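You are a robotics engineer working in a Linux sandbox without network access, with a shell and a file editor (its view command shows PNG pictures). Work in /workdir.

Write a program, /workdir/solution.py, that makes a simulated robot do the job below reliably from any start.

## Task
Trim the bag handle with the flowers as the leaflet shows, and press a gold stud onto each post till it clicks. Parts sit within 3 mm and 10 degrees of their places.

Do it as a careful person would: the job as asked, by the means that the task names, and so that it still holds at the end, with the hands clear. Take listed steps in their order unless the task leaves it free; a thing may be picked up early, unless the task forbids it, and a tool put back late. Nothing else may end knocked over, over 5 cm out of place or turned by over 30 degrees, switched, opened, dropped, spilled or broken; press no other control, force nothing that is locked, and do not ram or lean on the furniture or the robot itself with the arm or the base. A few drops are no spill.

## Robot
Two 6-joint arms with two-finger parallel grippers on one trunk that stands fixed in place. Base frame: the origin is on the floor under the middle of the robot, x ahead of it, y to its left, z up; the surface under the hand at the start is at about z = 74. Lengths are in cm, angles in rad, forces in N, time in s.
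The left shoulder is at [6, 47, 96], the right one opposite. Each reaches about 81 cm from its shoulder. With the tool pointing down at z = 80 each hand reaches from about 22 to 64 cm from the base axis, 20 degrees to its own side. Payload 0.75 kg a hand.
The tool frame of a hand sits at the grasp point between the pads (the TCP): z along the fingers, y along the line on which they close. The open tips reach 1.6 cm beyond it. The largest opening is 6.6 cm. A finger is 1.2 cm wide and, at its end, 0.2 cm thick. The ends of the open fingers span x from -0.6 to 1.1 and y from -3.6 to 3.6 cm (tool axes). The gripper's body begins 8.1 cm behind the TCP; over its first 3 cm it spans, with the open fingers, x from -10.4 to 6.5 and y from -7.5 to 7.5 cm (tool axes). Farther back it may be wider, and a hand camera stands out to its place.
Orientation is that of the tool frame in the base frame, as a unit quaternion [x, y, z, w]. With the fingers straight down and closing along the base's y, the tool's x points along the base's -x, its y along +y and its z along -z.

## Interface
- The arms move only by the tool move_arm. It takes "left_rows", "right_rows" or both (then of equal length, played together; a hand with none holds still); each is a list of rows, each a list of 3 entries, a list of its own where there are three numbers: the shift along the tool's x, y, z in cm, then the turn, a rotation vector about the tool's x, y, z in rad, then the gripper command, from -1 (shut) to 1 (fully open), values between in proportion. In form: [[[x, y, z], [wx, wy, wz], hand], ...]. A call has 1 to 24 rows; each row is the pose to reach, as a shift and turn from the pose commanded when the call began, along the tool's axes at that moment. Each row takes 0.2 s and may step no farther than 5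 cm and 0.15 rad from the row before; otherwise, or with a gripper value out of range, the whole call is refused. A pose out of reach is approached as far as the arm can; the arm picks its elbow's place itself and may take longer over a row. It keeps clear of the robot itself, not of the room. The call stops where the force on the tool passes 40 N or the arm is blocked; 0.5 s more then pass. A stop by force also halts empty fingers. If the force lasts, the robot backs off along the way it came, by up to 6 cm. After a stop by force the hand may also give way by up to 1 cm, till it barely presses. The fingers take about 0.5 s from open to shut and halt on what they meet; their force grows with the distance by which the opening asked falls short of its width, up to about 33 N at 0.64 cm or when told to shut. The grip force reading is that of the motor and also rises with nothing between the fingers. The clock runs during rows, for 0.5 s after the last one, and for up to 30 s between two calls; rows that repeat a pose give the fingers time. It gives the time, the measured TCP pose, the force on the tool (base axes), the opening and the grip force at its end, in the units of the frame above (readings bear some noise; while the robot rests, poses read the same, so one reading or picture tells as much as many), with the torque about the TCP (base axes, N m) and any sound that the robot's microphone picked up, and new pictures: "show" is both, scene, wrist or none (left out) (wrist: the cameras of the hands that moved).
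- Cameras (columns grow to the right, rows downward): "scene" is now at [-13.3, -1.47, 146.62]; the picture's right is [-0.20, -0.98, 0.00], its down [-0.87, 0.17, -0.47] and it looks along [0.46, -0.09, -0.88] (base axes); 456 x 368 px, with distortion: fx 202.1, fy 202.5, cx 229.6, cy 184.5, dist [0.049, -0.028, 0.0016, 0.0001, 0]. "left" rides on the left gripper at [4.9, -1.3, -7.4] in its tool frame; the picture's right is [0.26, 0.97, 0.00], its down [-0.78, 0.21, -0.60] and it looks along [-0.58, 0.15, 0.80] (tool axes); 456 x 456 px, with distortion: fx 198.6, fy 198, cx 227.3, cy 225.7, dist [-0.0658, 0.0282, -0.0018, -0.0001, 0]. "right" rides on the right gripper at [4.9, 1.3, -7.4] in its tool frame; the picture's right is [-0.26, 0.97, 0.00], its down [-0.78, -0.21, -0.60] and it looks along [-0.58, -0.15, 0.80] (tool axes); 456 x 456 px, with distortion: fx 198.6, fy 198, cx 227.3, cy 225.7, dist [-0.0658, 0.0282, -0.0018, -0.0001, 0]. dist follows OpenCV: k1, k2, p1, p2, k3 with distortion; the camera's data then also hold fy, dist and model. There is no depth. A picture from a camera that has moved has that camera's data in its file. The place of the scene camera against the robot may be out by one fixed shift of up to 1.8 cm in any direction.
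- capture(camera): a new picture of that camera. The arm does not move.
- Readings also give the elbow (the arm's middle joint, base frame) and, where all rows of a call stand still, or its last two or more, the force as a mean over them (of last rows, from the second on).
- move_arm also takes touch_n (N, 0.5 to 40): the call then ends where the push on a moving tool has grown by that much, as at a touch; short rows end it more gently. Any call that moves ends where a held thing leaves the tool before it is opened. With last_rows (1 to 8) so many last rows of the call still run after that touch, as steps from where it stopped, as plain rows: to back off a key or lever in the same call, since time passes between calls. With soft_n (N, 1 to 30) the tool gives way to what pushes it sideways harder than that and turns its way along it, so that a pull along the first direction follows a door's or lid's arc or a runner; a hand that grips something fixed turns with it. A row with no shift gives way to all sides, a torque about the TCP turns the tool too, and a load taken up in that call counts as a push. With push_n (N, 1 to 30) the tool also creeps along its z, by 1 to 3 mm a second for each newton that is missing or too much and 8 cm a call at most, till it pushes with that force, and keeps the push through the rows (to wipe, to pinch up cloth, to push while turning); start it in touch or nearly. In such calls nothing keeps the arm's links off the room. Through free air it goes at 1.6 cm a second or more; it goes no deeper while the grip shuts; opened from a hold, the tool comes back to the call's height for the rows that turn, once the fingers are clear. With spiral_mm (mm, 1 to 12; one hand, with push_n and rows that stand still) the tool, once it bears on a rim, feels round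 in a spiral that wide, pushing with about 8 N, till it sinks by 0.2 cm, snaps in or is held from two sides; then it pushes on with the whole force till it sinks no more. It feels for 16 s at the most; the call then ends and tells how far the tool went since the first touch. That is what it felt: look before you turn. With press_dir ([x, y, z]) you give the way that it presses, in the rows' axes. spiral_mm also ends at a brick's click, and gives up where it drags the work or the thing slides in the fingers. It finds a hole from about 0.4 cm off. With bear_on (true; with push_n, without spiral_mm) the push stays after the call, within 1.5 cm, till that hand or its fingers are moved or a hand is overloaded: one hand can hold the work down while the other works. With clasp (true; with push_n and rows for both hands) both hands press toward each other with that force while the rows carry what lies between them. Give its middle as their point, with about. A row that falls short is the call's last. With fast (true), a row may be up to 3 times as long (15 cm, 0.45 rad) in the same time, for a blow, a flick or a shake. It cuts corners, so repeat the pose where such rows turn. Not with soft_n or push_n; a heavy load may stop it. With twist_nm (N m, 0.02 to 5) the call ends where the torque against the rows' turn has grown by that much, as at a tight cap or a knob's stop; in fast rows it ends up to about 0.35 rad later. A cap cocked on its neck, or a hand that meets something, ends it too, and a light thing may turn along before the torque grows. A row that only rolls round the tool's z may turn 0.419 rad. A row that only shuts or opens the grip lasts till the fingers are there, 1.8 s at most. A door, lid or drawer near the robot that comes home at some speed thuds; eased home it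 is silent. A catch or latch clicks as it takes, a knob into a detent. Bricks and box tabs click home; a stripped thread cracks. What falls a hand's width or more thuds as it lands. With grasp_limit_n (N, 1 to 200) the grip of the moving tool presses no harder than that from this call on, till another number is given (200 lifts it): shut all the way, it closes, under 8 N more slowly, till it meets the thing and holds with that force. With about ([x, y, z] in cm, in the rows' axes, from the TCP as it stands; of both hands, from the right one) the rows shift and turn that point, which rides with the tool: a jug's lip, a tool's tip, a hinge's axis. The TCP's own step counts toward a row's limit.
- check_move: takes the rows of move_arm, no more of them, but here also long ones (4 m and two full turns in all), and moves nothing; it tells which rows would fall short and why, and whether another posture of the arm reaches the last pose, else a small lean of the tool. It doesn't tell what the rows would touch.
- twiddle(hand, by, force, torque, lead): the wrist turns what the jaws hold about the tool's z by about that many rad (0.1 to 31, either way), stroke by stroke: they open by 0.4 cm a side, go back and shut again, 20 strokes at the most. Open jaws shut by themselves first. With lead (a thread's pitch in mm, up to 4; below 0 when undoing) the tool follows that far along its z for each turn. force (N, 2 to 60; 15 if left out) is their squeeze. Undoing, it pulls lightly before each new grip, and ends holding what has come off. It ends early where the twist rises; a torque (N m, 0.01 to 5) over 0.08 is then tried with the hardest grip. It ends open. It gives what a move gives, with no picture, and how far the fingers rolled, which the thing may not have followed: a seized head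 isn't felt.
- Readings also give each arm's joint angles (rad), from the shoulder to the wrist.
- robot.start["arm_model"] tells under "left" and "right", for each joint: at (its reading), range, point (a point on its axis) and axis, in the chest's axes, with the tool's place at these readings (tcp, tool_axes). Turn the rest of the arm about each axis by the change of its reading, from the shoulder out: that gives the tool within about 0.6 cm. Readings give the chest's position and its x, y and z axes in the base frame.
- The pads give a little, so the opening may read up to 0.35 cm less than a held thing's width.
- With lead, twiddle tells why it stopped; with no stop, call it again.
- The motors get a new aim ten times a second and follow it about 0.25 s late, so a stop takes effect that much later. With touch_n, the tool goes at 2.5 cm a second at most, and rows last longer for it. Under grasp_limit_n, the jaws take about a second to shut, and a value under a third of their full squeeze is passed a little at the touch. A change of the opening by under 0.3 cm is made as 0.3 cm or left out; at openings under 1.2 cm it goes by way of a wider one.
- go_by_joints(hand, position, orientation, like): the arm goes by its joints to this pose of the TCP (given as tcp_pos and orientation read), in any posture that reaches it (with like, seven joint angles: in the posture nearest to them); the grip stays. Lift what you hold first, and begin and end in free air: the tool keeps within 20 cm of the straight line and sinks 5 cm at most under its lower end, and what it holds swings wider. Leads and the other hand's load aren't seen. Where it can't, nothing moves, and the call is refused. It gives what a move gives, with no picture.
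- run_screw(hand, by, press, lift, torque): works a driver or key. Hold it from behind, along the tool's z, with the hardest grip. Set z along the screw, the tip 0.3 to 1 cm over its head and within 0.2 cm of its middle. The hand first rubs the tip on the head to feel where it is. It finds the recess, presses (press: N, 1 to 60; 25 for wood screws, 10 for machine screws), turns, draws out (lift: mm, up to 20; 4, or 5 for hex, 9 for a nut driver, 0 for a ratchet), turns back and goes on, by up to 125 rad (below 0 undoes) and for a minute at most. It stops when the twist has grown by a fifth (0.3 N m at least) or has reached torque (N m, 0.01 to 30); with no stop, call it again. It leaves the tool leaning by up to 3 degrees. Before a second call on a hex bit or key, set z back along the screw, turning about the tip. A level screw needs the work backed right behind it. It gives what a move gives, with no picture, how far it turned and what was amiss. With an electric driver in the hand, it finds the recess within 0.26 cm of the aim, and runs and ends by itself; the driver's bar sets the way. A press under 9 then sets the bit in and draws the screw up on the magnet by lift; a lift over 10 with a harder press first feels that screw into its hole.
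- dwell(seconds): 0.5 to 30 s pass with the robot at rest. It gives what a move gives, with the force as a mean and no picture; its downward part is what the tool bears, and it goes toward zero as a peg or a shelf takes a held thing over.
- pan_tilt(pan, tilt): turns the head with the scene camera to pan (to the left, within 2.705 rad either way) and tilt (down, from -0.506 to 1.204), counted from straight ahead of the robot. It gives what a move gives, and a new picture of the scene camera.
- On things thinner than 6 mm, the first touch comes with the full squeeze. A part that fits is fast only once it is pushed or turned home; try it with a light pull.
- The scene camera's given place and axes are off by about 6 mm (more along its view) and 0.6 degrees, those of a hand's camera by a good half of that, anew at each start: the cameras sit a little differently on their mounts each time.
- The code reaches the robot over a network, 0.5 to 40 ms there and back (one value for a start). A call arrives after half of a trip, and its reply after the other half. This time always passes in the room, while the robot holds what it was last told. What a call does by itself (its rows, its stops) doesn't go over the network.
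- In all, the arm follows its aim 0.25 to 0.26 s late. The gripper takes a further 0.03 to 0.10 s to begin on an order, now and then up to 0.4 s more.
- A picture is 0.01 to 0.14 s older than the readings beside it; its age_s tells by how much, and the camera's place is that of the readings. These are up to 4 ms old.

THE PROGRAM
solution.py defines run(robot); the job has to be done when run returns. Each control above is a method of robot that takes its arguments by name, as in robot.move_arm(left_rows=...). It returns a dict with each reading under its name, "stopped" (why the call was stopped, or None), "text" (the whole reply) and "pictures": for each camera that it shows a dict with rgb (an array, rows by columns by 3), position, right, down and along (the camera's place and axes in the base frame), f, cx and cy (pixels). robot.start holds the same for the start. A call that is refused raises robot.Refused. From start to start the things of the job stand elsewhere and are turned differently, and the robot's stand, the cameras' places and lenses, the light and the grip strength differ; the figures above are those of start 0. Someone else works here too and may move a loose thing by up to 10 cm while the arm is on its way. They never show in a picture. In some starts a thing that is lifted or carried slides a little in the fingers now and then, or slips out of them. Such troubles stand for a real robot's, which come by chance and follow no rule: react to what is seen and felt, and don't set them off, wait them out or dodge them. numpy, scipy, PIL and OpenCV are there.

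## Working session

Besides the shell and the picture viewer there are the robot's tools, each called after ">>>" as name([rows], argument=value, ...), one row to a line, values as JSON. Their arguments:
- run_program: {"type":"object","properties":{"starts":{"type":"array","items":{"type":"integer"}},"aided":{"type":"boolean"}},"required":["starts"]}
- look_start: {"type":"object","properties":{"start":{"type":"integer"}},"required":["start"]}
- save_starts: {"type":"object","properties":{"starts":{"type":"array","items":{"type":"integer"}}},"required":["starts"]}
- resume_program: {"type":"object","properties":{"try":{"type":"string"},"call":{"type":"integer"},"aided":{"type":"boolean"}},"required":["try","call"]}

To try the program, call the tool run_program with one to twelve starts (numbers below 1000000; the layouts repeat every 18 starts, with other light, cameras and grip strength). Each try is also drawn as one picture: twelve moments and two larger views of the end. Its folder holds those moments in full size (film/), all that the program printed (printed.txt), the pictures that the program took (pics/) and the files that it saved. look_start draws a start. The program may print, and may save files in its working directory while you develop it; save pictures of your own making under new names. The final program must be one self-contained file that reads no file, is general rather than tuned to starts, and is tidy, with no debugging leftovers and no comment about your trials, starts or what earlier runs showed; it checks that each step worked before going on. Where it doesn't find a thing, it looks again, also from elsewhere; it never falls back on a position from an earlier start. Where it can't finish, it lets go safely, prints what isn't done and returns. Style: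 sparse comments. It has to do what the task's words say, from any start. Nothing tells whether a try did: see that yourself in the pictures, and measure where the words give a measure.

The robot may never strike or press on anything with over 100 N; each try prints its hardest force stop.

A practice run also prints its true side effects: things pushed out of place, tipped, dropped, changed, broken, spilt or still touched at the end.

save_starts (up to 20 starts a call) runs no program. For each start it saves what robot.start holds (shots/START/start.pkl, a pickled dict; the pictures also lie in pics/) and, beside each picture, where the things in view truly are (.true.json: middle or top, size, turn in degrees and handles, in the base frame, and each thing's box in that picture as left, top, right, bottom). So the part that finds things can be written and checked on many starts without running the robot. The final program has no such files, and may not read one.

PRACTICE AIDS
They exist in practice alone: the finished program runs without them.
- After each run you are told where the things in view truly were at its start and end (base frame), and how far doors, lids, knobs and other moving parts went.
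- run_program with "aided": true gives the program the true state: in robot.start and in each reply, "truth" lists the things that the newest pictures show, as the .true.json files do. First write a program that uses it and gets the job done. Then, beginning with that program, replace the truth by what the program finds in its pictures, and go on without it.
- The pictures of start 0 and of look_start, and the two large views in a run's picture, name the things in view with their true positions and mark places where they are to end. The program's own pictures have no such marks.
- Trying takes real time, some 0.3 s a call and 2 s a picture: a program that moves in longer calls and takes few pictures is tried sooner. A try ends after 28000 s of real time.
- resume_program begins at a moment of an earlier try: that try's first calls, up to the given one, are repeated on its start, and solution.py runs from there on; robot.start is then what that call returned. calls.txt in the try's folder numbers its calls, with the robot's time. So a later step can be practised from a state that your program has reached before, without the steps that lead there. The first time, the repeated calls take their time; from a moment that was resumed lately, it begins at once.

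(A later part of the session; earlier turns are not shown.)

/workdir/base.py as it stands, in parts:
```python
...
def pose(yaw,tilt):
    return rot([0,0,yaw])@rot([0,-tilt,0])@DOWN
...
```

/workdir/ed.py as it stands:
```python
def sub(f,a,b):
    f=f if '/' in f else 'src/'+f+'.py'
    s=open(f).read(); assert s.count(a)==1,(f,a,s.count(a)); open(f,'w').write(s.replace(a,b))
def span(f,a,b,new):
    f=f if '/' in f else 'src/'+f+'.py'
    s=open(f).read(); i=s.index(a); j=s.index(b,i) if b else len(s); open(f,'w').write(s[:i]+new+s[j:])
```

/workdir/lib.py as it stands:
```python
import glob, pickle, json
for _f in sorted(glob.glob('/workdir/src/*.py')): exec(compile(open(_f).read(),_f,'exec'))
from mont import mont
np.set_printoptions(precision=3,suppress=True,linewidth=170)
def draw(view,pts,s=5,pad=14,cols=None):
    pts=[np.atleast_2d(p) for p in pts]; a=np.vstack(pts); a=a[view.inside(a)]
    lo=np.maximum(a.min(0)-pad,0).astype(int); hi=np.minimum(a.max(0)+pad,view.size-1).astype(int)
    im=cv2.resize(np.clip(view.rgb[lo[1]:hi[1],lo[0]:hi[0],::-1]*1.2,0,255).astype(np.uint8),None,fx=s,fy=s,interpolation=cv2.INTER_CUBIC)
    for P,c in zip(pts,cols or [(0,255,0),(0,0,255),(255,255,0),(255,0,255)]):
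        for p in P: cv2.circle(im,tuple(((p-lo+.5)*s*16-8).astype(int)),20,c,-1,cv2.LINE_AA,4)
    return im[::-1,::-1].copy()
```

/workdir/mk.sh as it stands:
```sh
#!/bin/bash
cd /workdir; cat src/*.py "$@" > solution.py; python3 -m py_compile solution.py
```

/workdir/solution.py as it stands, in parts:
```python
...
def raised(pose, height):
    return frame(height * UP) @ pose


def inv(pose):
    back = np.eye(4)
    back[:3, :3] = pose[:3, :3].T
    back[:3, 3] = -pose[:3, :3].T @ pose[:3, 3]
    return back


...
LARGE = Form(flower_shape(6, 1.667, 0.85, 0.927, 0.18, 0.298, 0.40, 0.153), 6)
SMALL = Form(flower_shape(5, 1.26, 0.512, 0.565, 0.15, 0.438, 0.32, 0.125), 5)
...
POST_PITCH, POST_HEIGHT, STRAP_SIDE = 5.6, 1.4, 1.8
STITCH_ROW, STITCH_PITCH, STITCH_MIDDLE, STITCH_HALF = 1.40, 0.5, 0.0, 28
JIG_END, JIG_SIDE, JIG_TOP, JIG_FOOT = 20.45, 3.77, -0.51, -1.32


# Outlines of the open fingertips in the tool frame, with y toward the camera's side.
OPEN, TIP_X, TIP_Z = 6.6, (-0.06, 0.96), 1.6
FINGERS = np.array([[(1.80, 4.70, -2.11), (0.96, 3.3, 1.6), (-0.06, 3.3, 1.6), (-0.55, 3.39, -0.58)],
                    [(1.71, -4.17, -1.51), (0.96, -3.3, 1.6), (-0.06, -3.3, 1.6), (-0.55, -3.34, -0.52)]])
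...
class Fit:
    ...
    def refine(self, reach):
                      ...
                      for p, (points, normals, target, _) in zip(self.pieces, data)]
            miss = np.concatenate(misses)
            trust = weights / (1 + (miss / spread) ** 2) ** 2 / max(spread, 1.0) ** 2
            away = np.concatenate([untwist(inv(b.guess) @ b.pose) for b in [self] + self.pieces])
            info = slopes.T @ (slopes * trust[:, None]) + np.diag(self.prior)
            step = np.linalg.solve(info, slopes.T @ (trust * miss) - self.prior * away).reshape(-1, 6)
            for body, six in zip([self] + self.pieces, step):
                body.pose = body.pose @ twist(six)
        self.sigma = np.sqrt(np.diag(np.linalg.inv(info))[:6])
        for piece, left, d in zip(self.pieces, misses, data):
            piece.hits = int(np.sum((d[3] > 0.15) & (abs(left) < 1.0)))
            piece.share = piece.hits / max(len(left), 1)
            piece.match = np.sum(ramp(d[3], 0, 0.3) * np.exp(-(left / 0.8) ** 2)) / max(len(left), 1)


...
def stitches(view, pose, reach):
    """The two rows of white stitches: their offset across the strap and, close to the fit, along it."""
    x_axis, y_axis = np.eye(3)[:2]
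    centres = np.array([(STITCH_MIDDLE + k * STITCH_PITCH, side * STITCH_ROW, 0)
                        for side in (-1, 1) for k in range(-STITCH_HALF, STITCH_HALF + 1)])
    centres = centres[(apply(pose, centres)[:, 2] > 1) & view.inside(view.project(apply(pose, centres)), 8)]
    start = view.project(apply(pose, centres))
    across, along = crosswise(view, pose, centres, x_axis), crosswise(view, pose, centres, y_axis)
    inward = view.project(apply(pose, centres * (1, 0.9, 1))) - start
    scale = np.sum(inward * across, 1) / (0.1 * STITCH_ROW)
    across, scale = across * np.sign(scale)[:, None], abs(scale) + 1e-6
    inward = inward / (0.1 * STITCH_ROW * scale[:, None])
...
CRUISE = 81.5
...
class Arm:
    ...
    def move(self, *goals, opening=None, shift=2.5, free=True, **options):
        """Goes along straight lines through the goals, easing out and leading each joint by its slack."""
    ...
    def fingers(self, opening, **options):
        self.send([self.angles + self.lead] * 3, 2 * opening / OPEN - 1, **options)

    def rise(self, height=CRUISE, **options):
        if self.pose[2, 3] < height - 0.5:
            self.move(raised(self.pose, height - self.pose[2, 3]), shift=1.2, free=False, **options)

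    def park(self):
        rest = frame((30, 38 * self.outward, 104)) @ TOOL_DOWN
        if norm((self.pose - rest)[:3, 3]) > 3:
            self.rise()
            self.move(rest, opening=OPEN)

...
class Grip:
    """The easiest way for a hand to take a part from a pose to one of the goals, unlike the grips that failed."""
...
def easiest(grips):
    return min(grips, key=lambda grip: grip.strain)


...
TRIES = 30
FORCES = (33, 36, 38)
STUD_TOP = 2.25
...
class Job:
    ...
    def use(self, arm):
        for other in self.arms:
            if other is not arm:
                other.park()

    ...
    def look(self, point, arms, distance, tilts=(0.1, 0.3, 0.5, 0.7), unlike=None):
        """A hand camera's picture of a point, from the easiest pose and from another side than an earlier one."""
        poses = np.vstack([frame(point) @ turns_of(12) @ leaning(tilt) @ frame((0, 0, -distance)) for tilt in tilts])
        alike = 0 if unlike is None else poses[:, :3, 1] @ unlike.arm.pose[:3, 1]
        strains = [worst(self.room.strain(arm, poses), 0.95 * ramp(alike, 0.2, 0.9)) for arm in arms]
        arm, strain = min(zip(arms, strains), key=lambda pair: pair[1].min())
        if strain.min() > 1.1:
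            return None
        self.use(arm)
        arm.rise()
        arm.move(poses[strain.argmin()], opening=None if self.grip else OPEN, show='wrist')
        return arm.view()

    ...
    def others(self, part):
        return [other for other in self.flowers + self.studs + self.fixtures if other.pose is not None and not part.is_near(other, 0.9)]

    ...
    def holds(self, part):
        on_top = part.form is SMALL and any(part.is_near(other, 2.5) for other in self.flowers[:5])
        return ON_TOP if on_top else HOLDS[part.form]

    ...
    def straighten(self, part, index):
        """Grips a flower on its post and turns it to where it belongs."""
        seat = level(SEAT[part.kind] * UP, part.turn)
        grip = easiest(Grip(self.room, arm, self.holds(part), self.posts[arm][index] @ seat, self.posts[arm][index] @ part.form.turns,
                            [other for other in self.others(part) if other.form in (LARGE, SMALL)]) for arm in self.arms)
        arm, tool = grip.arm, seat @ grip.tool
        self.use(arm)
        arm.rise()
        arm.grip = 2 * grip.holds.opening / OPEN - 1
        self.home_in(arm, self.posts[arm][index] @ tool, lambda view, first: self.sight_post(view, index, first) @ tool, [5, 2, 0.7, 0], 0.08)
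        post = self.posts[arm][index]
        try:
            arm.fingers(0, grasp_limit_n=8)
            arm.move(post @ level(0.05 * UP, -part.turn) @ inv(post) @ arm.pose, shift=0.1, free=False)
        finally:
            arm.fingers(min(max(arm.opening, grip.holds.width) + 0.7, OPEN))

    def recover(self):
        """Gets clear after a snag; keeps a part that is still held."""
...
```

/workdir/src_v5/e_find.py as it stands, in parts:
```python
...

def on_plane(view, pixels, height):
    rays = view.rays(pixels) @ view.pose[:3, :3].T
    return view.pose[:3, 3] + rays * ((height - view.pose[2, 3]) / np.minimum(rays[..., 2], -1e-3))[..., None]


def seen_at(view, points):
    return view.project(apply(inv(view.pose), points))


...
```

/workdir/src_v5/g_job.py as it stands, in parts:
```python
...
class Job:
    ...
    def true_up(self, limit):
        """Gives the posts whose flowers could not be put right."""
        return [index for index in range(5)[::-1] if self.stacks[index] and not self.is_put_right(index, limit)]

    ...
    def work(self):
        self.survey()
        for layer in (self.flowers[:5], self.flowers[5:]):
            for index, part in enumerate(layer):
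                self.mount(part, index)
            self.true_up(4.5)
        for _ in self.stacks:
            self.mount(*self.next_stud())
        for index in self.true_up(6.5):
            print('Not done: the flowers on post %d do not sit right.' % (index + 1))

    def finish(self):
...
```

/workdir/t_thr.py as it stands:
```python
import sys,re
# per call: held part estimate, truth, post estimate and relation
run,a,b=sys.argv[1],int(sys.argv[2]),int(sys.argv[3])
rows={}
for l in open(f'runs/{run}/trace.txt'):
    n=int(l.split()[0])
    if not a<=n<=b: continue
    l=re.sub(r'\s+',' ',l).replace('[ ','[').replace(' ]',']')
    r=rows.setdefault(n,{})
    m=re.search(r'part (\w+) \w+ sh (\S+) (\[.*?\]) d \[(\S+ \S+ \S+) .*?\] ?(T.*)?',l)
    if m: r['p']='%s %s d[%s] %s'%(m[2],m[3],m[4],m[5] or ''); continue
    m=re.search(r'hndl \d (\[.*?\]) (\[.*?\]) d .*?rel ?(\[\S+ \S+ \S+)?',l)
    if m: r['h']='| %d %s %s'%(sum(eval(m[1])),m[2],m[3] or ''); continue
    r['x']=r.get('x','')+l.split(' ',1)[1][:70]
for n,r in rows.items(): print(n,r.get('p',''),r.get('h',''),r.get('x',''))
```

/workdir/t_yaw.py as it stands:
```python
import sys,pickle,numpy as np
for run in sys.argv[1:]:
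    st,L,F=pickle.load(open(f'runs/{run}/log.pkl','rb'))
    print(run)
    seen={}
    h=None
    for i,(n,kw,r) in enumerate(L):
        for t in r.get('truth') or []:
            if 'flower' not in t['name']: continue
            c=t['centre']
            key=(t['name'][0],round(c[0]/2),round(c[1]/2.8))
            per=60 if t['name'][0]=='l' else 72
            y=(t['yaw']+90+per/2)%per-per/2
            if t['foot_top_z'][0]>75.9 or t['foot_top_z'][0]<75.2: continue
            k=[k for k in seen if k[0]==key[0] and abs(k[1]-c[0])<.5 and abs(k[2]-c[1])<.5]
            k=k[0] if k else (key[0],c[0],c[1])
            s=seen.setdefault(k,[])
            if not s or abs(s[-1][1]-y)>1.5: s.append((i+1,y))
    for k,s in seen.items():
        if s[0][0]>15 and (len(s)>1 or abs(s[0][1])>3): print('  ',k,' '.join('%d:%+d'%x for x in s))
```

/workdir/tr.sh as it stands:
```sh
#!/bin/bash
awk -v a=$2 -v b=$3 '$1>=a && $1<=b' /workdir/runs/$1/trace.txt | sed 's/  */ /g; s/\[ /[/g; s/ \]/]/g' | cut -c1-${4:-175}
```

```bash
cd /workdir && ./tr.sh 027_start32 386 420 150 | grep -v "hndl [0-24]" | awk '!/hndl/ || !seen[$1]++' | head -60; python3 t_yaw.py 027_start32 027_start34 027_start8
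```

```text
388 !! move_arm None ['heard: snap']
388 IS_PUT_RIGHT 4
390 part LARGE yellow sh 0.81 [59.77 -8.52 75.83] d [0.01 0.06 -0.03 0.02 -0.18 3.19] T(59.6 -9.3 75.4 y-151 t0)
390 is_on_post True -1.2
390 part SMALL blue sh 0.66 [59.83 -8.5 76.11] d [-0. 0.13 -0.06 -0.68 -1.07 0.52] T(59.6 -9.4 75.7 y-90 t0)
390 is_on_post True 0.2
390 IS_PUT_RIGHT 3
391 hndl 3 [81, 18, 0, 0, 6, 0, 42, 37, 48, 69, 61, 66] [59.64 -2.84 75.84] d [0.03 0.26 0. 0.2 -0.75 -0.86] rel 
391 part LARGE purple sh 0.66 [59.71 -2.79 75.78] d [-0.06 0.05 -0.06 0.41 -0.25 3.44] T(59.6 -3.7 75.4 y-100 t0)
391 is_on_post True -10.1
391 part SMALL pink sh 0.74 [59.8 -2.76 76.11] d [-0.1 0.14 -0.04 0.36 -0.61 -0.3] T(59.5 -3.8 75.7 y-100 t0)
391 is_on_post True -10.3
391 STRAIGHTEN the large purple flower 3
392 hndl 3 [76, 12, 39, 24, 42, 40, 51, 50, 37, 63, 17, 0] [59.61 -3.28 75.37] d [0.47 -0.03 -0.45 -1.29 -1.59 -1.57] rel 
393 hndl 3 [38, 8, 26, 7, 42, 11, 43, 41, 35, 43, 26, 29] [59.62 -3.4 75.42] d [0.12 0.03 0.05 0.03 -0.33 -0.08] rel 
394 hndl 3 [31, 2, 18, 7, 31, 11, 42, 25, 29, 41, 29, 34] [59.65 -3.39 75.44] d [-0.01 0.03 0.02 -0.1 -0.06 -0.1] rel 
395 hndl 3 [22, 2, 20, 14, 21, 18, 32, 24, 30, 34, 26, 47] [59.66 -3.42 75.45] d [0.03 0.01 0.01 -0.04 0.06 -0.06] rel 
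396 hndl 3 [20, 0, 20, 15, 23, 12, 31, 24, 30, 33, 23, 40] [59.67 -3.39 75.45] d [-0.03 0.01 -0. -0.04 -0.03 0.01] rel 
398 SNAG a pose is out of reach
398 RECOVER
400 hndl 3 [79, 19, 0, 0, 0, 0, 37, 30, 48, 62, 62, 66] [59.66 -2.86 75.91] d [-0.53 -0.05 0.45 1.43 1.99 1.87] rel 
400 part LARGE purple sh 0.66 [59.75 -2.8 75.85] d [-0.08 0.07 -0.07 0.28 -0.95 3.1] T(59.6 -3.7 75.4 y-100 t0)
400 is_on_post True -10.6
400 part SMALL pink sh 0.69 [59.79 -2.79 76.2] d [-0.09 0.12 -0.02 -0.08 -0.74 -1.24] T(59.5 -3.8 75.7 y-100 t0)
400 is_on_post True -10.6
400 STRAIGHTEN the large purple flower 3
401 hndl 3 [73, 9, 44, 17, 45, 41, 45, 41, 35, 64, 16, 0] [59.61 -3.23 75.36] d [0.39 -0.04 -0.53 -1.26 -1.63 -1.52] rel 
402 hndl 3 [38, 8, 28, 8, 37, 16, 43, 46, 34, 46, 30, 29] [59.62 -3.37 75.43] d [0.12 0.02 0.06 0.14 -0.27 -0.23] rel 
403 hndl 3 [25, 6, 21, 12, 27, 17, 33, 28, 33, 42, 25, 38] [59.66 -3.41 75.44] d [0.03 0.05 0.01 -0.08 0. -0.08] rel 
404 hndl 3 [20, 0, 19, 14, 21, 14, 24, 21, 31, 30, 25, 46] [59.66 -3.41 75.45] d [-0. -0. 0.01 -0.11 -0.04 -0.02] rel 
406 SNAG a pose is out of reach
406 RECOVER
409 hndl 3 [78, 20, 0, 0, 0, 0, 33, 29, 47, 65, 57, 62] [59.64 -2.84 75.93] d [-0.56 -0.07 0.47 1.42 2.04 1.89] rel 
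409 part LARGE purple sh 0.64 [59.68 -2.8 75.89] d [-0.05 0.03 -0.04 -0.02 -0.89 3.98] T(59.6 -3.7 75.4 y-100 t0)
409 is_on_post True -9.7
409 part SMALL pink sh 0.73 [59.76 -2.79 76.24] d [-0.08 0.1 0. 0.05 -0.42 -0.39] T(59.5 -3.8 75.7 y-100 t0)
409 is_on_post True -10.3
409 STRAIGHTEN the large purple flower 3
410 hndl 3 [40, 27, 20, 24, 36, 50, 57, 50, 54, 69, 67, 70] [59.39 -2.47 75.76] d [-0.35 -0.27 -0.18 -0.45 0.77 0.77] rel 
411 hndl 3 [28, 9, 19, 18, 10, 30, 31, 34, 35, 56, 43, 52] [59.28 -2.65 75.78] d [0.18 -0.11 0.03 0.13 0.09 0.35] rel 
412 hndl 3 [26, 7, 8, 2, 1, 28, 31, 27, 32, 53, 47, 46] [59.28 -2.74 75.79] d [0.09 0. 0.01 0.12 -0.02 -0.32] rel 
413 hndl 3 [18, 7, 6, 0, 0, 8, 25, 11, 33, 52, 39, 31] [59.25 -2.76 75.79] d [0.02 -0.03 0.01 0.01 -0.34 -0.31] rel 
414 hndl 3 [17, 7, 6, 0, 0, 10, 26, 13, 34, 54, 35, 25] [59.26 -2.72 75.78] d [-0.04 0.01 -0.01 -0. -0.07 -0.1] rel 
415 hndl 3 [7, 4, 0, 0, 0, 7, 20, 13, 31, 49, 27, 33] [59.26 -2.75 75.81] d [0.02 -0. 0.03 -0.26 -0.1 -0.19] rel 
419 hndl 3 [37, 17, 14, 22, 14, 30, 36, 30, 32, 54, 46, 65] [59.32 -2.83 75.84] d [0.08 0.07 0.03 0.53 0.22 -0.1] rel 
419 part LARGE purple sh 0.45 [59.35 -2.74 75.79] d [-0.09 0.02 -0.06 -0.14 0.07 3.06] T(59.5 -3.7 75.4 y-90 t0)
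419 is_on_post True 0.4
419 part SMALL pink sh 0.64 [59.43 -2.72 76.15] d [-0.11 0.11 0. 1.32 -0.4 -1.31] T(59.5 -3.8 75.7 y-90 t0)
419 is_on_post True -0.4
419 IS_PUT_RIGHT 2
027_start32
   ('l', 59.5, 13.1) 24:+0 152:-2 271:+0
   ('l', 59.5, 7.5) 51:+0 190:-2
   ('l', 59.6, 1.8) 71:+0 413:+2
   ('l', 59.5, -3.7) 86:+0 219:-2 340:-10 417:+0
   ('s', 34.0, -6.5) 135:-5
   ('s', 59.6, 13.0) 152:-2 271:+0
   ('s', 34.1, -11.4) 164:+21
   ('s', 59.5, 1.8) 203:-4 414:-2
   ('s', 59.5, -3.7) 218:+0 219:-2 340:-10 417:+0
   ('s', 59.6, -9.3) 234:-1 383:+1
027_start34
   ('l', 49.4, 13.1) 20:+0 292:-2
   ('l', 49.4, 7.4) 37:+0 171:+2
   ('l', 49.4, 1.8) 53:+1 185:+3 186:+6 229:+0 342:+2
   ('l', 49.5, -9.1) 106:+0 217:+2 218:-1
   ('s', 34.8, -2.2) 124:+15
   ('s', 39.5, -0.2) 153:+16
   ('s', 49.6, 7.7) 170:-1 292:+1 296:+4
   ('s', 49.6, 2.0) 185:+1 186:+3 229:-3 342:-1
   ('s', 49.7, -9.2) 217:+2 218:-1
027_start8
   ('l', 49.6, 7.5) 39:+0 166:-3 167:-6 247:-1
   ('s', 33.7, -3.0) 113:+0 148:+30
   ('s', 49.7, 7.8) 166:+0 167:-4 247:+2
   ('s', 38.9, -1.9) 178:+30
```

```bash
cd /workdir && sed -i 's/==11)/==10)/' t_press.py && python3 t_press.py 027 026_start32 026_start33 026_start34 026_start18| sed 's/  */ /g'
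```

```text
26_start18 256 l post 0 F 33 tilt 0.26 x 55 tip [-0.07 -0.11 2.68] -> [-0.02 -0.02 2.28] open 0.56 CLICK 
26_start18 278 l post 1 F 33 tilt 0.46 x 54 tip [-0.01 -0.01 2.69] -> [-0.02 -0.01 2.2 ] open 0.51 CLICK 
26_start18 306 l post 2 F 33 tilt 0.53 x 54 tip [-0.04 -0.03 2.73] -> [-0.02 0.01 2.17] open 0.54 CLICK 
26_start18 399 r post 3 F 33 tilt 0.52 x 55 tip [-0.07 -0. 2.77] -> [ 0.09 -0.01 2.15] open 0.53 CLICK 
26_start18 421 r post 4 F 33 tilt 0.42 x 55 tip [ 0.06 -0.08 2.68] -> [ 0.11 -0.04 2.52] open 0.51 -- 
26_start18 428 r post 4 F 36 tilt 0.41 x 55 tip [ 0.07 -0.03 2.54] -> [ 0.08 -0.21 2.24] open 0.67 CLICK 
26_start32 280 l post 0 F 33 tilt 0.42 x 60 tip [-0.05 -0.11 2.66] -> [-0.11 -0.26 2.48] open 0.55 -- 
26_start32 287 l post 0 F 36 tilt 0.42 x 60 tip [-0.03 -0.11 2.66] -> [0.07 0.05 2.08] open 0.62 CLICK 
26_start32 325 l post 1 F 33 tilt 0.59 x 60 tip [0.07 0.04 2.74] -> [-0.04 -0.09 2.33] open 0.62 CLICK 
26_start32 371 l post 2 F 33 tilt 0.70 x 59 tip [0.02 0.03 2.7 ] -> [-0.07 0.06 2.16] open 0.50 CLICK 
26_start32 453 r post 3 F 33 tilt 0.67 x 60 tip [0.05 0.03 2.74] -> [ 0.11 -0.08 2.51] open 0.60 -- 
26_start32 461 r post 3 F 36 tilt 0.67 x 59 tip [-0.01 -0.04 2.6 ] -> [-0.03 0.15 2.89] open 0.50 CLICK 
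26_start32 543 r post 4 F 33 tilt 0.56 x 59 tip [-0.06 -0.02 2.64] -> [0.11 0.23 2.64] open 0.70 -- 
26_start32 549 r post 4 F 36 tilt 0.55 x 59 tip [-0.02 0.06 2.74] -> [-0.08 0.05 2.11] open 0.80 CLICK 
26_start33 257 l post 0 F 33 tilt 0.34 x 55 tip [ 0.06 -0.02 2.75] -> [-0.1 -0.2 2.31] open 0.65 CLICK 
26_start33 299 l post 1 F 33 tilt 0.43 x 55 tip [-0.05 -0.08 2.6 ] -> [-0.13 0.08 2.16] open 0.53 CLICK 
26_start33 390 l post 2 F 33 tilt 0.51 x 54 tip [-0.2 -0.07 2.38] -> [-0.22 -0.28 1.88] open 0.68 CLICK 
26_start33 424 r post 3 F 33 tilt 0.51 x 55 tip [ 0.03 -0.06 2.69] -> [0.11 0.06 2.18] open 0.49 CLICK 
26_start33 463 r post 4 F 33 tilt 0.42 x 55 tip [ 0.02 -0. 2.76] -> [ 0.18 -0.07 2.35] open 0.49 -- 
26_start33 471 r post 4 F 36 tilt 0.41 x 55 tip [ 0.06 -0. 2.78] -> [-0.14 -0.08 2.21] open 0.61 CLICK 
26_start34 264 l post 0 F 33 tilt 0.15 x 49 tip [-0.1 -0.12 2.8 ] -> [-0.3 -0.21 2.22] open 0.50 CLICK 
26_start34 291 l post 1 F 33 tilt 0.33 x 49 tip [ 0.02 -0.01 2.67] -> [-0.16 -0.13 2.5 ] open 0.50 -- 
26_start34 298 l post 1 F 36 tilt 0.33 x 49 tip [ 0.03 -0.07 2.73] -> [-0.12 -0.13 2.24] open 0.55 CLICK 
26_start34 352 l post 2 F 33 tilt 0.42 x 50 tip [ 0.06 -0.03 2.68] -> [-0.2 -0.1 2.2] open 0.53 CLICK 
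26_start34 379 r post 3 F 33 tilt 0.40 x 49 tip [0.08 0.06 2.73] -> [ 0.07 -0.06 2.09] open 0.55 CLICK 
26_start34 467 r post 4 F 33 tilt 0.28 x 50 tip [ 0.11 -0.07 2.63] -> [ 0.12 -0.16 2.17] open 0.50 CLICK 
27_start29 293 l post 0 F 33 tilt 0.28 x 59 tip [ 0.02 -0.03 2.76] -> [-0.21 0.45 2.1 ] open 0.59 CLICK 
27_start29 316 l post 1 F 33 tilt 0.38 x 59 tip [-0.06 -0.06 2.58] -> [0.01 0.12 2.2 ] open 0.53 CLICK 
27_start29 337 l post 2 F 33 tilt 0.48 x 60 tip [-0.06 -0.03 2.78] -> [ 0.02 -0.01 2.23] open 0.53 CLICK 
27_start29 358 l post 3 F 33 tilt 0.60 x 60 tip [-0.02 -0.06 2.68] -> [ 0.03 -0.04 2.28] open 0.53 CLICK 
27_start29 395 l post 4 F 33 tilt 0.72 x 60 tip [-0.08 0.01 2.73] -> [0.11 0.22 2.33] open 0.53 CLICK 
27_start30 266 l post 0 F 33 tilt 0.31 x 54 tip [ 0.05 -0.04 2.63] -> [-0.17 0.16 2.21] open 0.50 CLICK 
27_start30 287 l post 1 F 33 tilt 0.40 x 55 tip [-0.04 -0.01 2.51] -> [-0.11 0.01 2.14] open 0.50 CLICK 
27_start30 309 l post 2 F 33 tilt 0.56 x 55 tip [ 0.09 -0.04 2.75] -> [0.16 0.09 2.17] open 0.50 CLICK 
27_start30 336 r post 3 F 33 tilt 0.47 x 54 tip [-0.17 0.26 2.99] -> [ 0.07 -0.06 2.46] open 0.54 CLICK 
27_start30 358 r post 4 F 33 tilt 0.36 x 54 tip [ 0.05 -0.01 2.71] -> [ 0.17 -0.15 2.4 ] open 0.52 -- 
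27_start30 367 r post 4 F 36 tilt 0.36 x 55 tip [ 0.05 -0.04 2.65] -> [ 0.2 -0.2 2.35] open 0.67 -- 
27_start30 374 r post 4 F 38 tilt 0.36 x 55 tip [ 0.09 -0.07 2.52] -> [ 0.09 -0.17 2.32] open 0.54 CLICK 
27_start32 262 l post 0 F 33 tilt 0.43 x 60 tip [-0.06 0.02 2.66] -> [-0.18 -0.09 2.48] open 0.55 -- 
27_start32 271 l post 0 F 36 tilt 0.42 x 60 tip [ 0. -0.1 2.59] -> [-0.04 -0.17 2.36] open 0.60 CLICK 
27_start32 304 l post 1 F 33 tilt 0.59 x 60 tip [0.03 0. 2.61] -> [-0.33 0.14 2.07] open 0.60 CLICK 
27_start32 323 l post 2 F 33 tilt 0.69 x 59 tip [ 0.02 -0.02 2.72] -> [-0.01 0.01 2.08] open 0.50 CLICK 
27_start32 346 r post 3 F 33 tilt 0.67 x 59 tip [ 0.03 -0.03 2.59] -> [0.07 0. 2.74] open 0.50 -- 
27_start32 354 r post 3 F 36 tilt 0.66 x 59 tip [-0.02 0.01 2.69] -> [-0.18 0.23 2.85] open 0.50 CLICK 
27_start32 388 r post 4 F 33 tilt 0.55 x 60 tip [-0.06 0.02 2.65] -> [-0.08 -0.13 2.23] open 0.53 CLICK 
27_start33 287 l post 0 F 33 tilt 0.33 x 55 tip [-0.04 -0.02 2.66] -> [-0.39 -0.1 2.17] open 0.65 CLICK 
27_start33 312 l post 1 F 33 tilt 0.44 x 55 tip [0.01 0.04 2.76] -> [-0.18 -0.15 2.4 ] open 0.53 -- 
27_start33 318 l post 1 F 36 tilt 0.42 x 54 tip [-0.05 -0.08 2.59] -> [0.14 0.13 2.15] open 0.61 CLICK 
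27_start33 367 l post 2 F 33 tilt 0.53 x 55 tip [ 0. -0.07 2.64] -> [-0.09 -0.02 2.28] open 0.61 CLICK 
27_start33 390 r post 3 F 33 tilt 0.52 x 55 tip [-0.02 0.01 2.73] -> [ 0.04 -0.14 2.23] open 0.49 CLICK 
27_start33 418 r post 4 F 33 tilt 0.43 x 55 tip [0.02 0.01 2.71] -> [-0.05 0.09 2.21] open 0.49 CLICK 
27_start34 259 l post 0 F 33 tilt 0.15 x 49 tip [-0.15 -0.21 2.57] -> [-0.24 -0.39 2.41] open 0.50 -- 
27_start34 266 l post 0 F 36 tilt 0.13 x 49 tip [-0.11 -0.17 2.68] -> [-0.17 -0.12 2.24] open 0.55 CLICK 
27_start34 302 l post 1 F 33 tilt 0.32 x 49 tip [-0.05 -0.07 2.64] -> [0. 0. 2.23] open 0.50 CLICK 
27_start34 322 l post 2 F 33 tilt 0.43 x 49 tip [ 0.07 -0.06 2.71] -> [-0.02 -0.09 2.14] open 0.58 CLICK 
27_start34 351 r post 3 F 33 tilt 0.39 x 50 tip [0.04 0.03 2.62] -> [ 0.03 -0.14 2.62] open 0.62 CLICK 
27_start34 375 r post 4 F 33 tilt 0.28 x 50 tip [ 0.09 -0.02 2.64] -> [ 0.21 -0.41 2.18] open 0.55 CLICK 
27_start8 269 l post 0 F 33 tilt 0.11 x 50 tip [-0.12 -0.12 2.73] -> [-0.07 -0.14 2.17] open 0.51 CLICK 
27_start8 292 l post 1 F 33 tilt 0.30 x 50 tip [-0.04 -0.01 2.6 ] -> [ 0.01 -0.11 2.21] open 0.71 -- 
27_start8 299 l post 1 F 36 tilt 0.30 x 50 tip [-0.03 0.01 2.64] -> [-0.05 -0.08 2.18] open 0.51 CLICK STOP
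27_start8 331 l post 2 F 33 tilt 0.41 x 49 tip [-0.01 -0.03 2.69] -> [0.14 0.09 2.7 ] open 0.71 -- 
027_start8 333 no press
27_start8 353 l post 2 F 38 tilt 0.39 x 50 tip [-0.12 -0.08 2.48] -> [0.03 0.02 2.16] open 0.65 CLICK 
27_start8 376 l post 3 F 33 tilt 0.57 x 49 tip [0.04 0. 2.58] -> [ 0.23 -0.02 2.79] open 0.54 -- 
27_start8 384 r post 3 F 36 tilt 0.39 x 49 tip [ 0.02 -0.04 2.57] -> [-0.15 -0.04 2.79] open 0.58 -- 
27_start8 393 r post 3 F 38 tilt 0.39 x 50 tip [0.02 0.04 2.8 ] -> [-0.01 0.01 2.17] open 0.58 CLICK 
27_start8 418 r post 4 F 33 tilt 0.28 x 50 tip [ 0.07 -0.06 2.49] -> [ 0.09 -0.09 2.17] open 0.54 CLICK 
```

```bash
cd /workdir && ./tr.sh 027_start33 40 46 150 | grep -v hndl; echo; ./tr.sh 027_start33 132 136 150| grep -v hndl; echo; ./tr.sh 027_start8 116 120 150| grep -v hndl; echo;  ./tr.sh 027_start29 112 116 150| grep -v hndl; echo; ./tr.sh 027_start8 331 337 150 | awk '!/hndl/ || !seen[$1]++'; echo; python3 t_thr.py 027_start30 160 180 | cut -c1-150
```

```text
40 part LARGE blue sh 0.77 [54.36 7.25 75.55] d [0.17 -0.04 0.15 -1.89 0.12 0.65] T(54.4 7.5 75.4 y-30 t0)
40 is_on_post True 0.5
40 MOUNT the large white flower 2
40 TAKE the large white flower 2
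40 choose right tilt 0.62 strain 0.47 [53.42 2.12 75.11]
43 part LARGE white sh 0.88 [43.59 9.57 75.42] d [0. 0.37 -0.19 1.03 -3.51 -13.63] T(43.7 9.0 75.4 y-18 t0)
43 choose right tilt 0.56 strain 1.11 [53.42 2.12 75.11]
44 part LARGE white sh 0.81 [43.95 9.27 75.31] d [0.41 -0.21 -0.14 -0.31 -1. -0.57] T(43.7 9.0 75.4 y-18 t0)
45 SNAG something is in the way
45 RECOVER
46 TAKE the large white flower 2
46 SEARCH the large white flower

132 TAKE the small white flower 0
132 choose left tilt 0.20 strain 0.22 [54.44 13.02 75.97]
134 part SMALL white sh 0.97 [29.04 -8.38 73.75] d [0.04 0.03 -0.21 -1.03 0.86 -0.68] T(29.6 -7.5 74.0 y-79 t0)
134 choose left tilt 0.30 strain 0.28 [54.44 13.02 75.97]
135 part SMALL white sh 0.00 [29.04 -8.38 73.75] d [0. -0. -0. -0. 0. 0.] T(31.4 -1.5 74.0 y-80 t0)
135 SNAG the small white flower is lost from sight
135 RECOVER
136 TAKE the small white flower 0
136 SEARCH the small white flower

116 TAKE the small white flower 0
116 choose left tilt 0.10 strain 0.26 [49.78 13.16 75.62]
118 part SMALL white sh 0.98 [34.18 -3.19 73.48] d [0.23 -0.12 -0.51 -0.1 -0.82 0.16] T(33.7 -2.9 74.0 y-91 t0)
118 part STUD gold sh 1.00 [29.5 -9.71 73.65] d [0.1 -0.51 -0.35 0. -0. -0.] T(29.1 -9.4 74.0 y-6 t0)
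118 part STUD gold sh 1.00 [38.86 -7.81 74.02] d [0.06 -0.21 0.02 0. -0. 0.] T(38.6 -7.6 74.0 y-106 t0)
118 choose left tilt 0.10 strain 0.23 [49.78 13.16 75.62]
119 part SMALL white sh 0.00 [34.18 -3.19 73.48] d [0. 0. -0. 0. -0. 0.] T(28.4 -1.5 74.0 y-89 t0)
119 SNAG the small white flower is lost from sight
119 RECOVER
120 TAKE the small white flower 0
120 SEARCH the small white flower

114 part LARGE yellow sh 0.95 [35.6 -13.77 73.39] d [0.24 0.49 -0.56 0.9 2.16 0.91] T(35.0 -14.1 74.0 y-163 t0)
114 part STUD gold sh 1.00 [37.16 -20.92 73.56] d [0.56 -0.72 -0.44 0. -0. -0.] T(37.4 -21.6 74.0 y-51 t0)
114 choose left tilt 0.68 strain 0.68 [58.11 1.07 74.42]
115 part LARGE yellow sh 0.03 [35.43 -14.32 73.71] d [0.56 -0. 0.35 -0.02 -0.16 0.14] T(37.2 -16.3 74.0 y-163 t0)
115 SNAG the large yellow flower is lost from sight
115 RECOVER
116 TAKE the large yellow flower 4
116 SEARCH the large yellow flower

333 hndl 2 [74, 34, 33, 27, 73, 87, 61, 76, 52, 63, 31, 64] [49.62 1.94 75.29] d [-0.12 0.2 -0.05 -0.53 0.35 0.1] rel 
333 part STUD gold sh 0.54 [49.6 1.97 76.18] d [-0.03 -0.02 -0.02 0. -0. -0.] T(49.5 2.1 76.2 y27 t0)
333 is_on_post True -0.0
333 PRESS 2 36
335 hndl 2 [52, 13, 0, 0, 39, 71, 57, 63, 22, 46, 24, 23] [49.52 1.88 75.29] d [0.06 -0.1 -0. -0.4 0.04 0.08] rel 
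336 SNAG something is in the way
336 RECOVER

160 0.78 [54.48 7.52 77.49] d[-0. 0.01 -0.] T(54.3 7.4 77.3 y54 t1)  | 290 [54.53 7.62 75.63] [0.2 -0.12 1.85 
161 0.79 [54.51 7.64 77.54] d[0.02 0.01 -0.] T(54.4 7.5 77.3 y54 t1)  | 294 [54.52 7.61 75.63] [0.07 -0.08 1.91 
162 0.72 [54.88 7.47 77.04] d[-0.02 0. -0.] T(54.8 7.4 76.8 y54 t1)  | 304 [54.55 7.64 75.61] [0.25 0.28 1.43 
163 0.66 [54.86 7.57 76.89] d[-0.01 -0.02 0.02] T(54.7 7.5 76.7 y54 t1)  | 299 [54.52 7.71 75.63] [0.21 0.29 1.26 
164 0.75 [54.82 7.7 78.03] d[0.03 0. -0.03] T(54.7 7.6 77.8 y54 t1)  | 321 [54.49 7.64 75.63] [0.07 0.24 2.41 
165 0.73 [54.74 7.41 77.77] d[0. -0. 0.04] T(54.6 7.3 77.6 y54 t1)  | 321 [54.49 7.68 75.62] [0.38 0.16 2.13 
166 0.75 [54.77 7.62 77.81] d[-0.06 0.02 -0.07] T(54.7 7.5 77.7 y54 t1)  | 308 [54.44 7.64 75.65] [0.14 0.24 2.18 
167 0.77 [54.82 7.55 78.06] d[0.01 -0.01 0.05] T(54.7 7.5 77.9 y54 t1)  | 342 [54.46 7.63 75.62] [0.21 0.27 2.45 
168 0.74 [54.76 7.67 77.6] d[0. -0. 0.] T(54.6 7.5 77.4 y54 t1)  | 316 [54.49 7.67 75.62] [0.11 0.2 1.98 
169 0.67 [54.82 7.53 76.88] d[0.01 0. 0.02] T(54.7 7.4 76.7 y54 t0)  | 293 [54.53 7.69 75.62] [0.23 0.24 1.26 
170 0.67 [54.82 7.52 76.85] d[0.01 0.01 -0.02] T(54.7 7.4 76.5 y55 t6)  | 283 [54.48 7.73 75.6] [0.27 0.29 1.24 
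171 0.75 [54.36 7.53 78.25] d[-0.02 0. 0.03] T(54.1 7.3 78.1 y55 t0)  | 326 [54.48 7.78 75.58] [0.38 -0.22 2.65 
172 0.74 [54.54 7.64 77.78] d[0.04 0.02 -0.03] T(54.3 7.4 77.6 y54 t1)  | 317 [54.5 7.8 75.62] [0.26 -0.04 2.15 
173 0.73 [54.56 7.65 77.81] d[0.01 -0.01 0.03] T(54.3 7.4 77.6 y54 t1)  | 318 [54.54 7.8 75.62] [0.26 -0.05 2.18 
174 0.70 [54.35 7.8 77.36] d[-0.02 0.01 0.01] T(54.1 7.6 77.2 y54 t1)  | 272 [54.52 7.83 75.63] [0.11 -0.23 1.72 
175 0.71 [54.48 7.71 77.78] d[-0.02 0. 0.01] T(54.2 7.5 77.6 y54 t0)  | 287 [54.51 7.78 75.61] [0.17 -0.1 2.16 
177 0.75 [54.69 7.6 78.42] d[0.05 -0. 0.] T(54.5 7.4 78.2 y54 t0)  | 345 [54.49 7.72 75.63] [0.26 0.1 2.78 
178 0.70 [54.58 7.4 77.71] d[-0.04 0.03 -0.01] T(54.3 7.2 77.5 y54 t1)  | 317 [54.5 7.81 75.58] [0.52 0.01 2.12 
179 0.76 [54.65 7.57 77.63] d[0. 0.01 -0.01] T(54.4 7.3 77.4 y54 t1)  | 305 [54.52 7.8 75.61] [0.33 0.06 2.01 
180 0.63 [54.57 7.73 76.54] d[0. 0.02 -0.01] T(54.4 7.5 76.4 y54 t1)  | 249 [54.53 7.86 75.6] [0.18 0.01 0.93 
```

```bash
cd /workdir && python3 - <<'E'
from ed import *
sub('g_job',"FORCES = (33, 36, 38)","FORCES = (34, 37, 40, 44)")
span('g_job',"        grip = easiest(Grip(self.room, arm, self.holds(part), self.posts[arm][index] @ seat","        self.use(arm)\n        arm.rise()\n        arm.grip",
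'''        others = [other for other in self.others(part) if other.form in (LARGE, SMALL)]
        grip = easiest(Grip(self.room, arm, self.holds(part), self.posts[arm][index] @ seat, self.posts[arm][index] @ part.form.turns,
                            others, part.failed) for arm in self.arms)
        arm, tool = grip.arm, seat @ grip.tool
        part.failed.append(self.posts[arm][index] @ tool)
''')
sub('g_job','''            arm.fingers(min(max(arm.opening, grip.holds.width) + 0.7, OPEN))
''','''            arm.fingers(min(max(arm.opening, grip.holds.width) + 0.7, OPEN))
        part.failed.clear()
''')
sub('c_model',"        self.sigma = np.sqrt(np.diag(np.linalg.inv(info))[:6])\n","")
sub('c_model',"STITCH_ROW, STITCH_PITCH, STITCH_MIDDLE, STITCH_HALF = 1.40, 0.5, 0.0, 28","STITCH_ROW, STITCH_PITCH, STITCH_HALF = 1.4, 0.5, 28")
sub('c_model',"(STITCH_MIDDLE + k * STITCH_PITCH,","(k * STITCH_PITCH,")
sub('c_model',"-0.51, -1.32\n\n\n","-0.51, -1.32\n\n")
sub('c_model',"OPEN, TIP_X, TIP_Z = 6.6, (-0.06, 0.96), 1.6","OPEN = 6.6")
sub('c_model',"# Outlines of the open fingertips in the tool frame, with y toward the camera's side.\nOPEN = 6.6\n","# The full opening, and the outlines of the open fingertips in the tool frame with y toward the camera's side.\nOPEN = 6.6\n")
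span('d_arm',"    def rise(self","    def park",'''    def rise(self):
        if self.pose[2, 3] < CRUISE - 0.5:
            self.move(raised(self.pose, CRUISE - self.pose[2, 3]), shift=1.2, free=False)

''')
E
./mk.sh; grep -n "rise(" solution.py | grep -v "rise()" ; grep -n "\.sigma\|TIP_" solution.py; python3 - <<'E'
import ast,collections,re
src=open('/workdir/solution.py').read(); t=ast.parse(src)
load=collections.Counter(); defs=set()
for n in ast.walk(t):
    if isinstance(n,ast.Name): (load.update([n.id]) if isinstance(n.ctx,ast.Load) else defs.add(n.id))
    if isinstance(n,ast.Attribute): (load.update([n.attr]) if isinstance(n.ctx,ast.Load) else defs.add(n.attr))
    if isinstance(n,(ast.FunctionDef,ast.ClassDef)): defs.add(n.name)
print('unused',[d for d in defs if not load[d] and not d.startswith('_')])
for f in ast.walk(t):
    if isinstance(f,ast.FunctionDef):
        used={n.id for n in ast.walk(f) if isinstance(n,ast.Name) and isinstance(n.ctx,ast.Load)}
        st={n.id for n in ast.walk(f) if isinstance(n,ast.Name) and isinstance(n.ctx,ast.Store)}|{a.arg for a in f.args.args}
        u=[x for x in st-used if x not in('_','self')]
        if u: print(f.name,u)
print(len(src.split('\n')),max(map(len,src.split('\n'))))
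print([l for l in src.split('\n') if '#' in l])
E
```

```text
595:    def rise(self):
unused ['on_plane']
sight ['post']
1528 142
['# ---------------------------------------------------------------- geometry', '# ---------------------------------------------------------------- pictures', '# ---------------------------------------------------------------- shapes', "# The handle's origin is the foot of the middle post; its x runs from the ring to the red tab.", "# The full opening, and the outlines of the open fingertips in the tool frame with y toward the camera's side.", '# ---------------------------------------------------------------- fitting shapes to a picture', '# ---------------------------------------------------------------- arms', '# ---------------------------------------------------------------- finding things', '# ---------------------------------------------------------------- choosing arm and grip', '# A large flower is held in two notches; a small one by a notch and a petal or, from far aslant, by two petals.', '# ---------------------------------------------------------------- the job', "# The leaflet's colours, from the ring to the red tab.", '# How far beyond its true place the outline of a held part puts it, in a level line of sight.', '    # ---- looking', '    # ---- choosing', '    # ---- handling']
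```

```bash
cd /workdir && python3 - <<'E'
from ed import *
span('e_find',"def on_plane","def seen_at","")
sub('g_job','''        for index in self.true_up(6.5):
            print('Not done: the flowers on post %d do not sit right.' % (index + 1))
''','''        wrong = self.true_up(6.5)
        for index in wrong:
            print('Not done: the flowers on post %d do not sit right.' % (index + 1))
        if not wrong:
            print('Done: ten flowers sit in their places and five studs have clicked.')
''')
E
grep -n "rays(" src/*.py; rm -rf src_v6; cp -r src src_v6; ./mk.sh dev/hooks.py
```

```text
src/b_view.py:35:    def rays(self, pixels):
```

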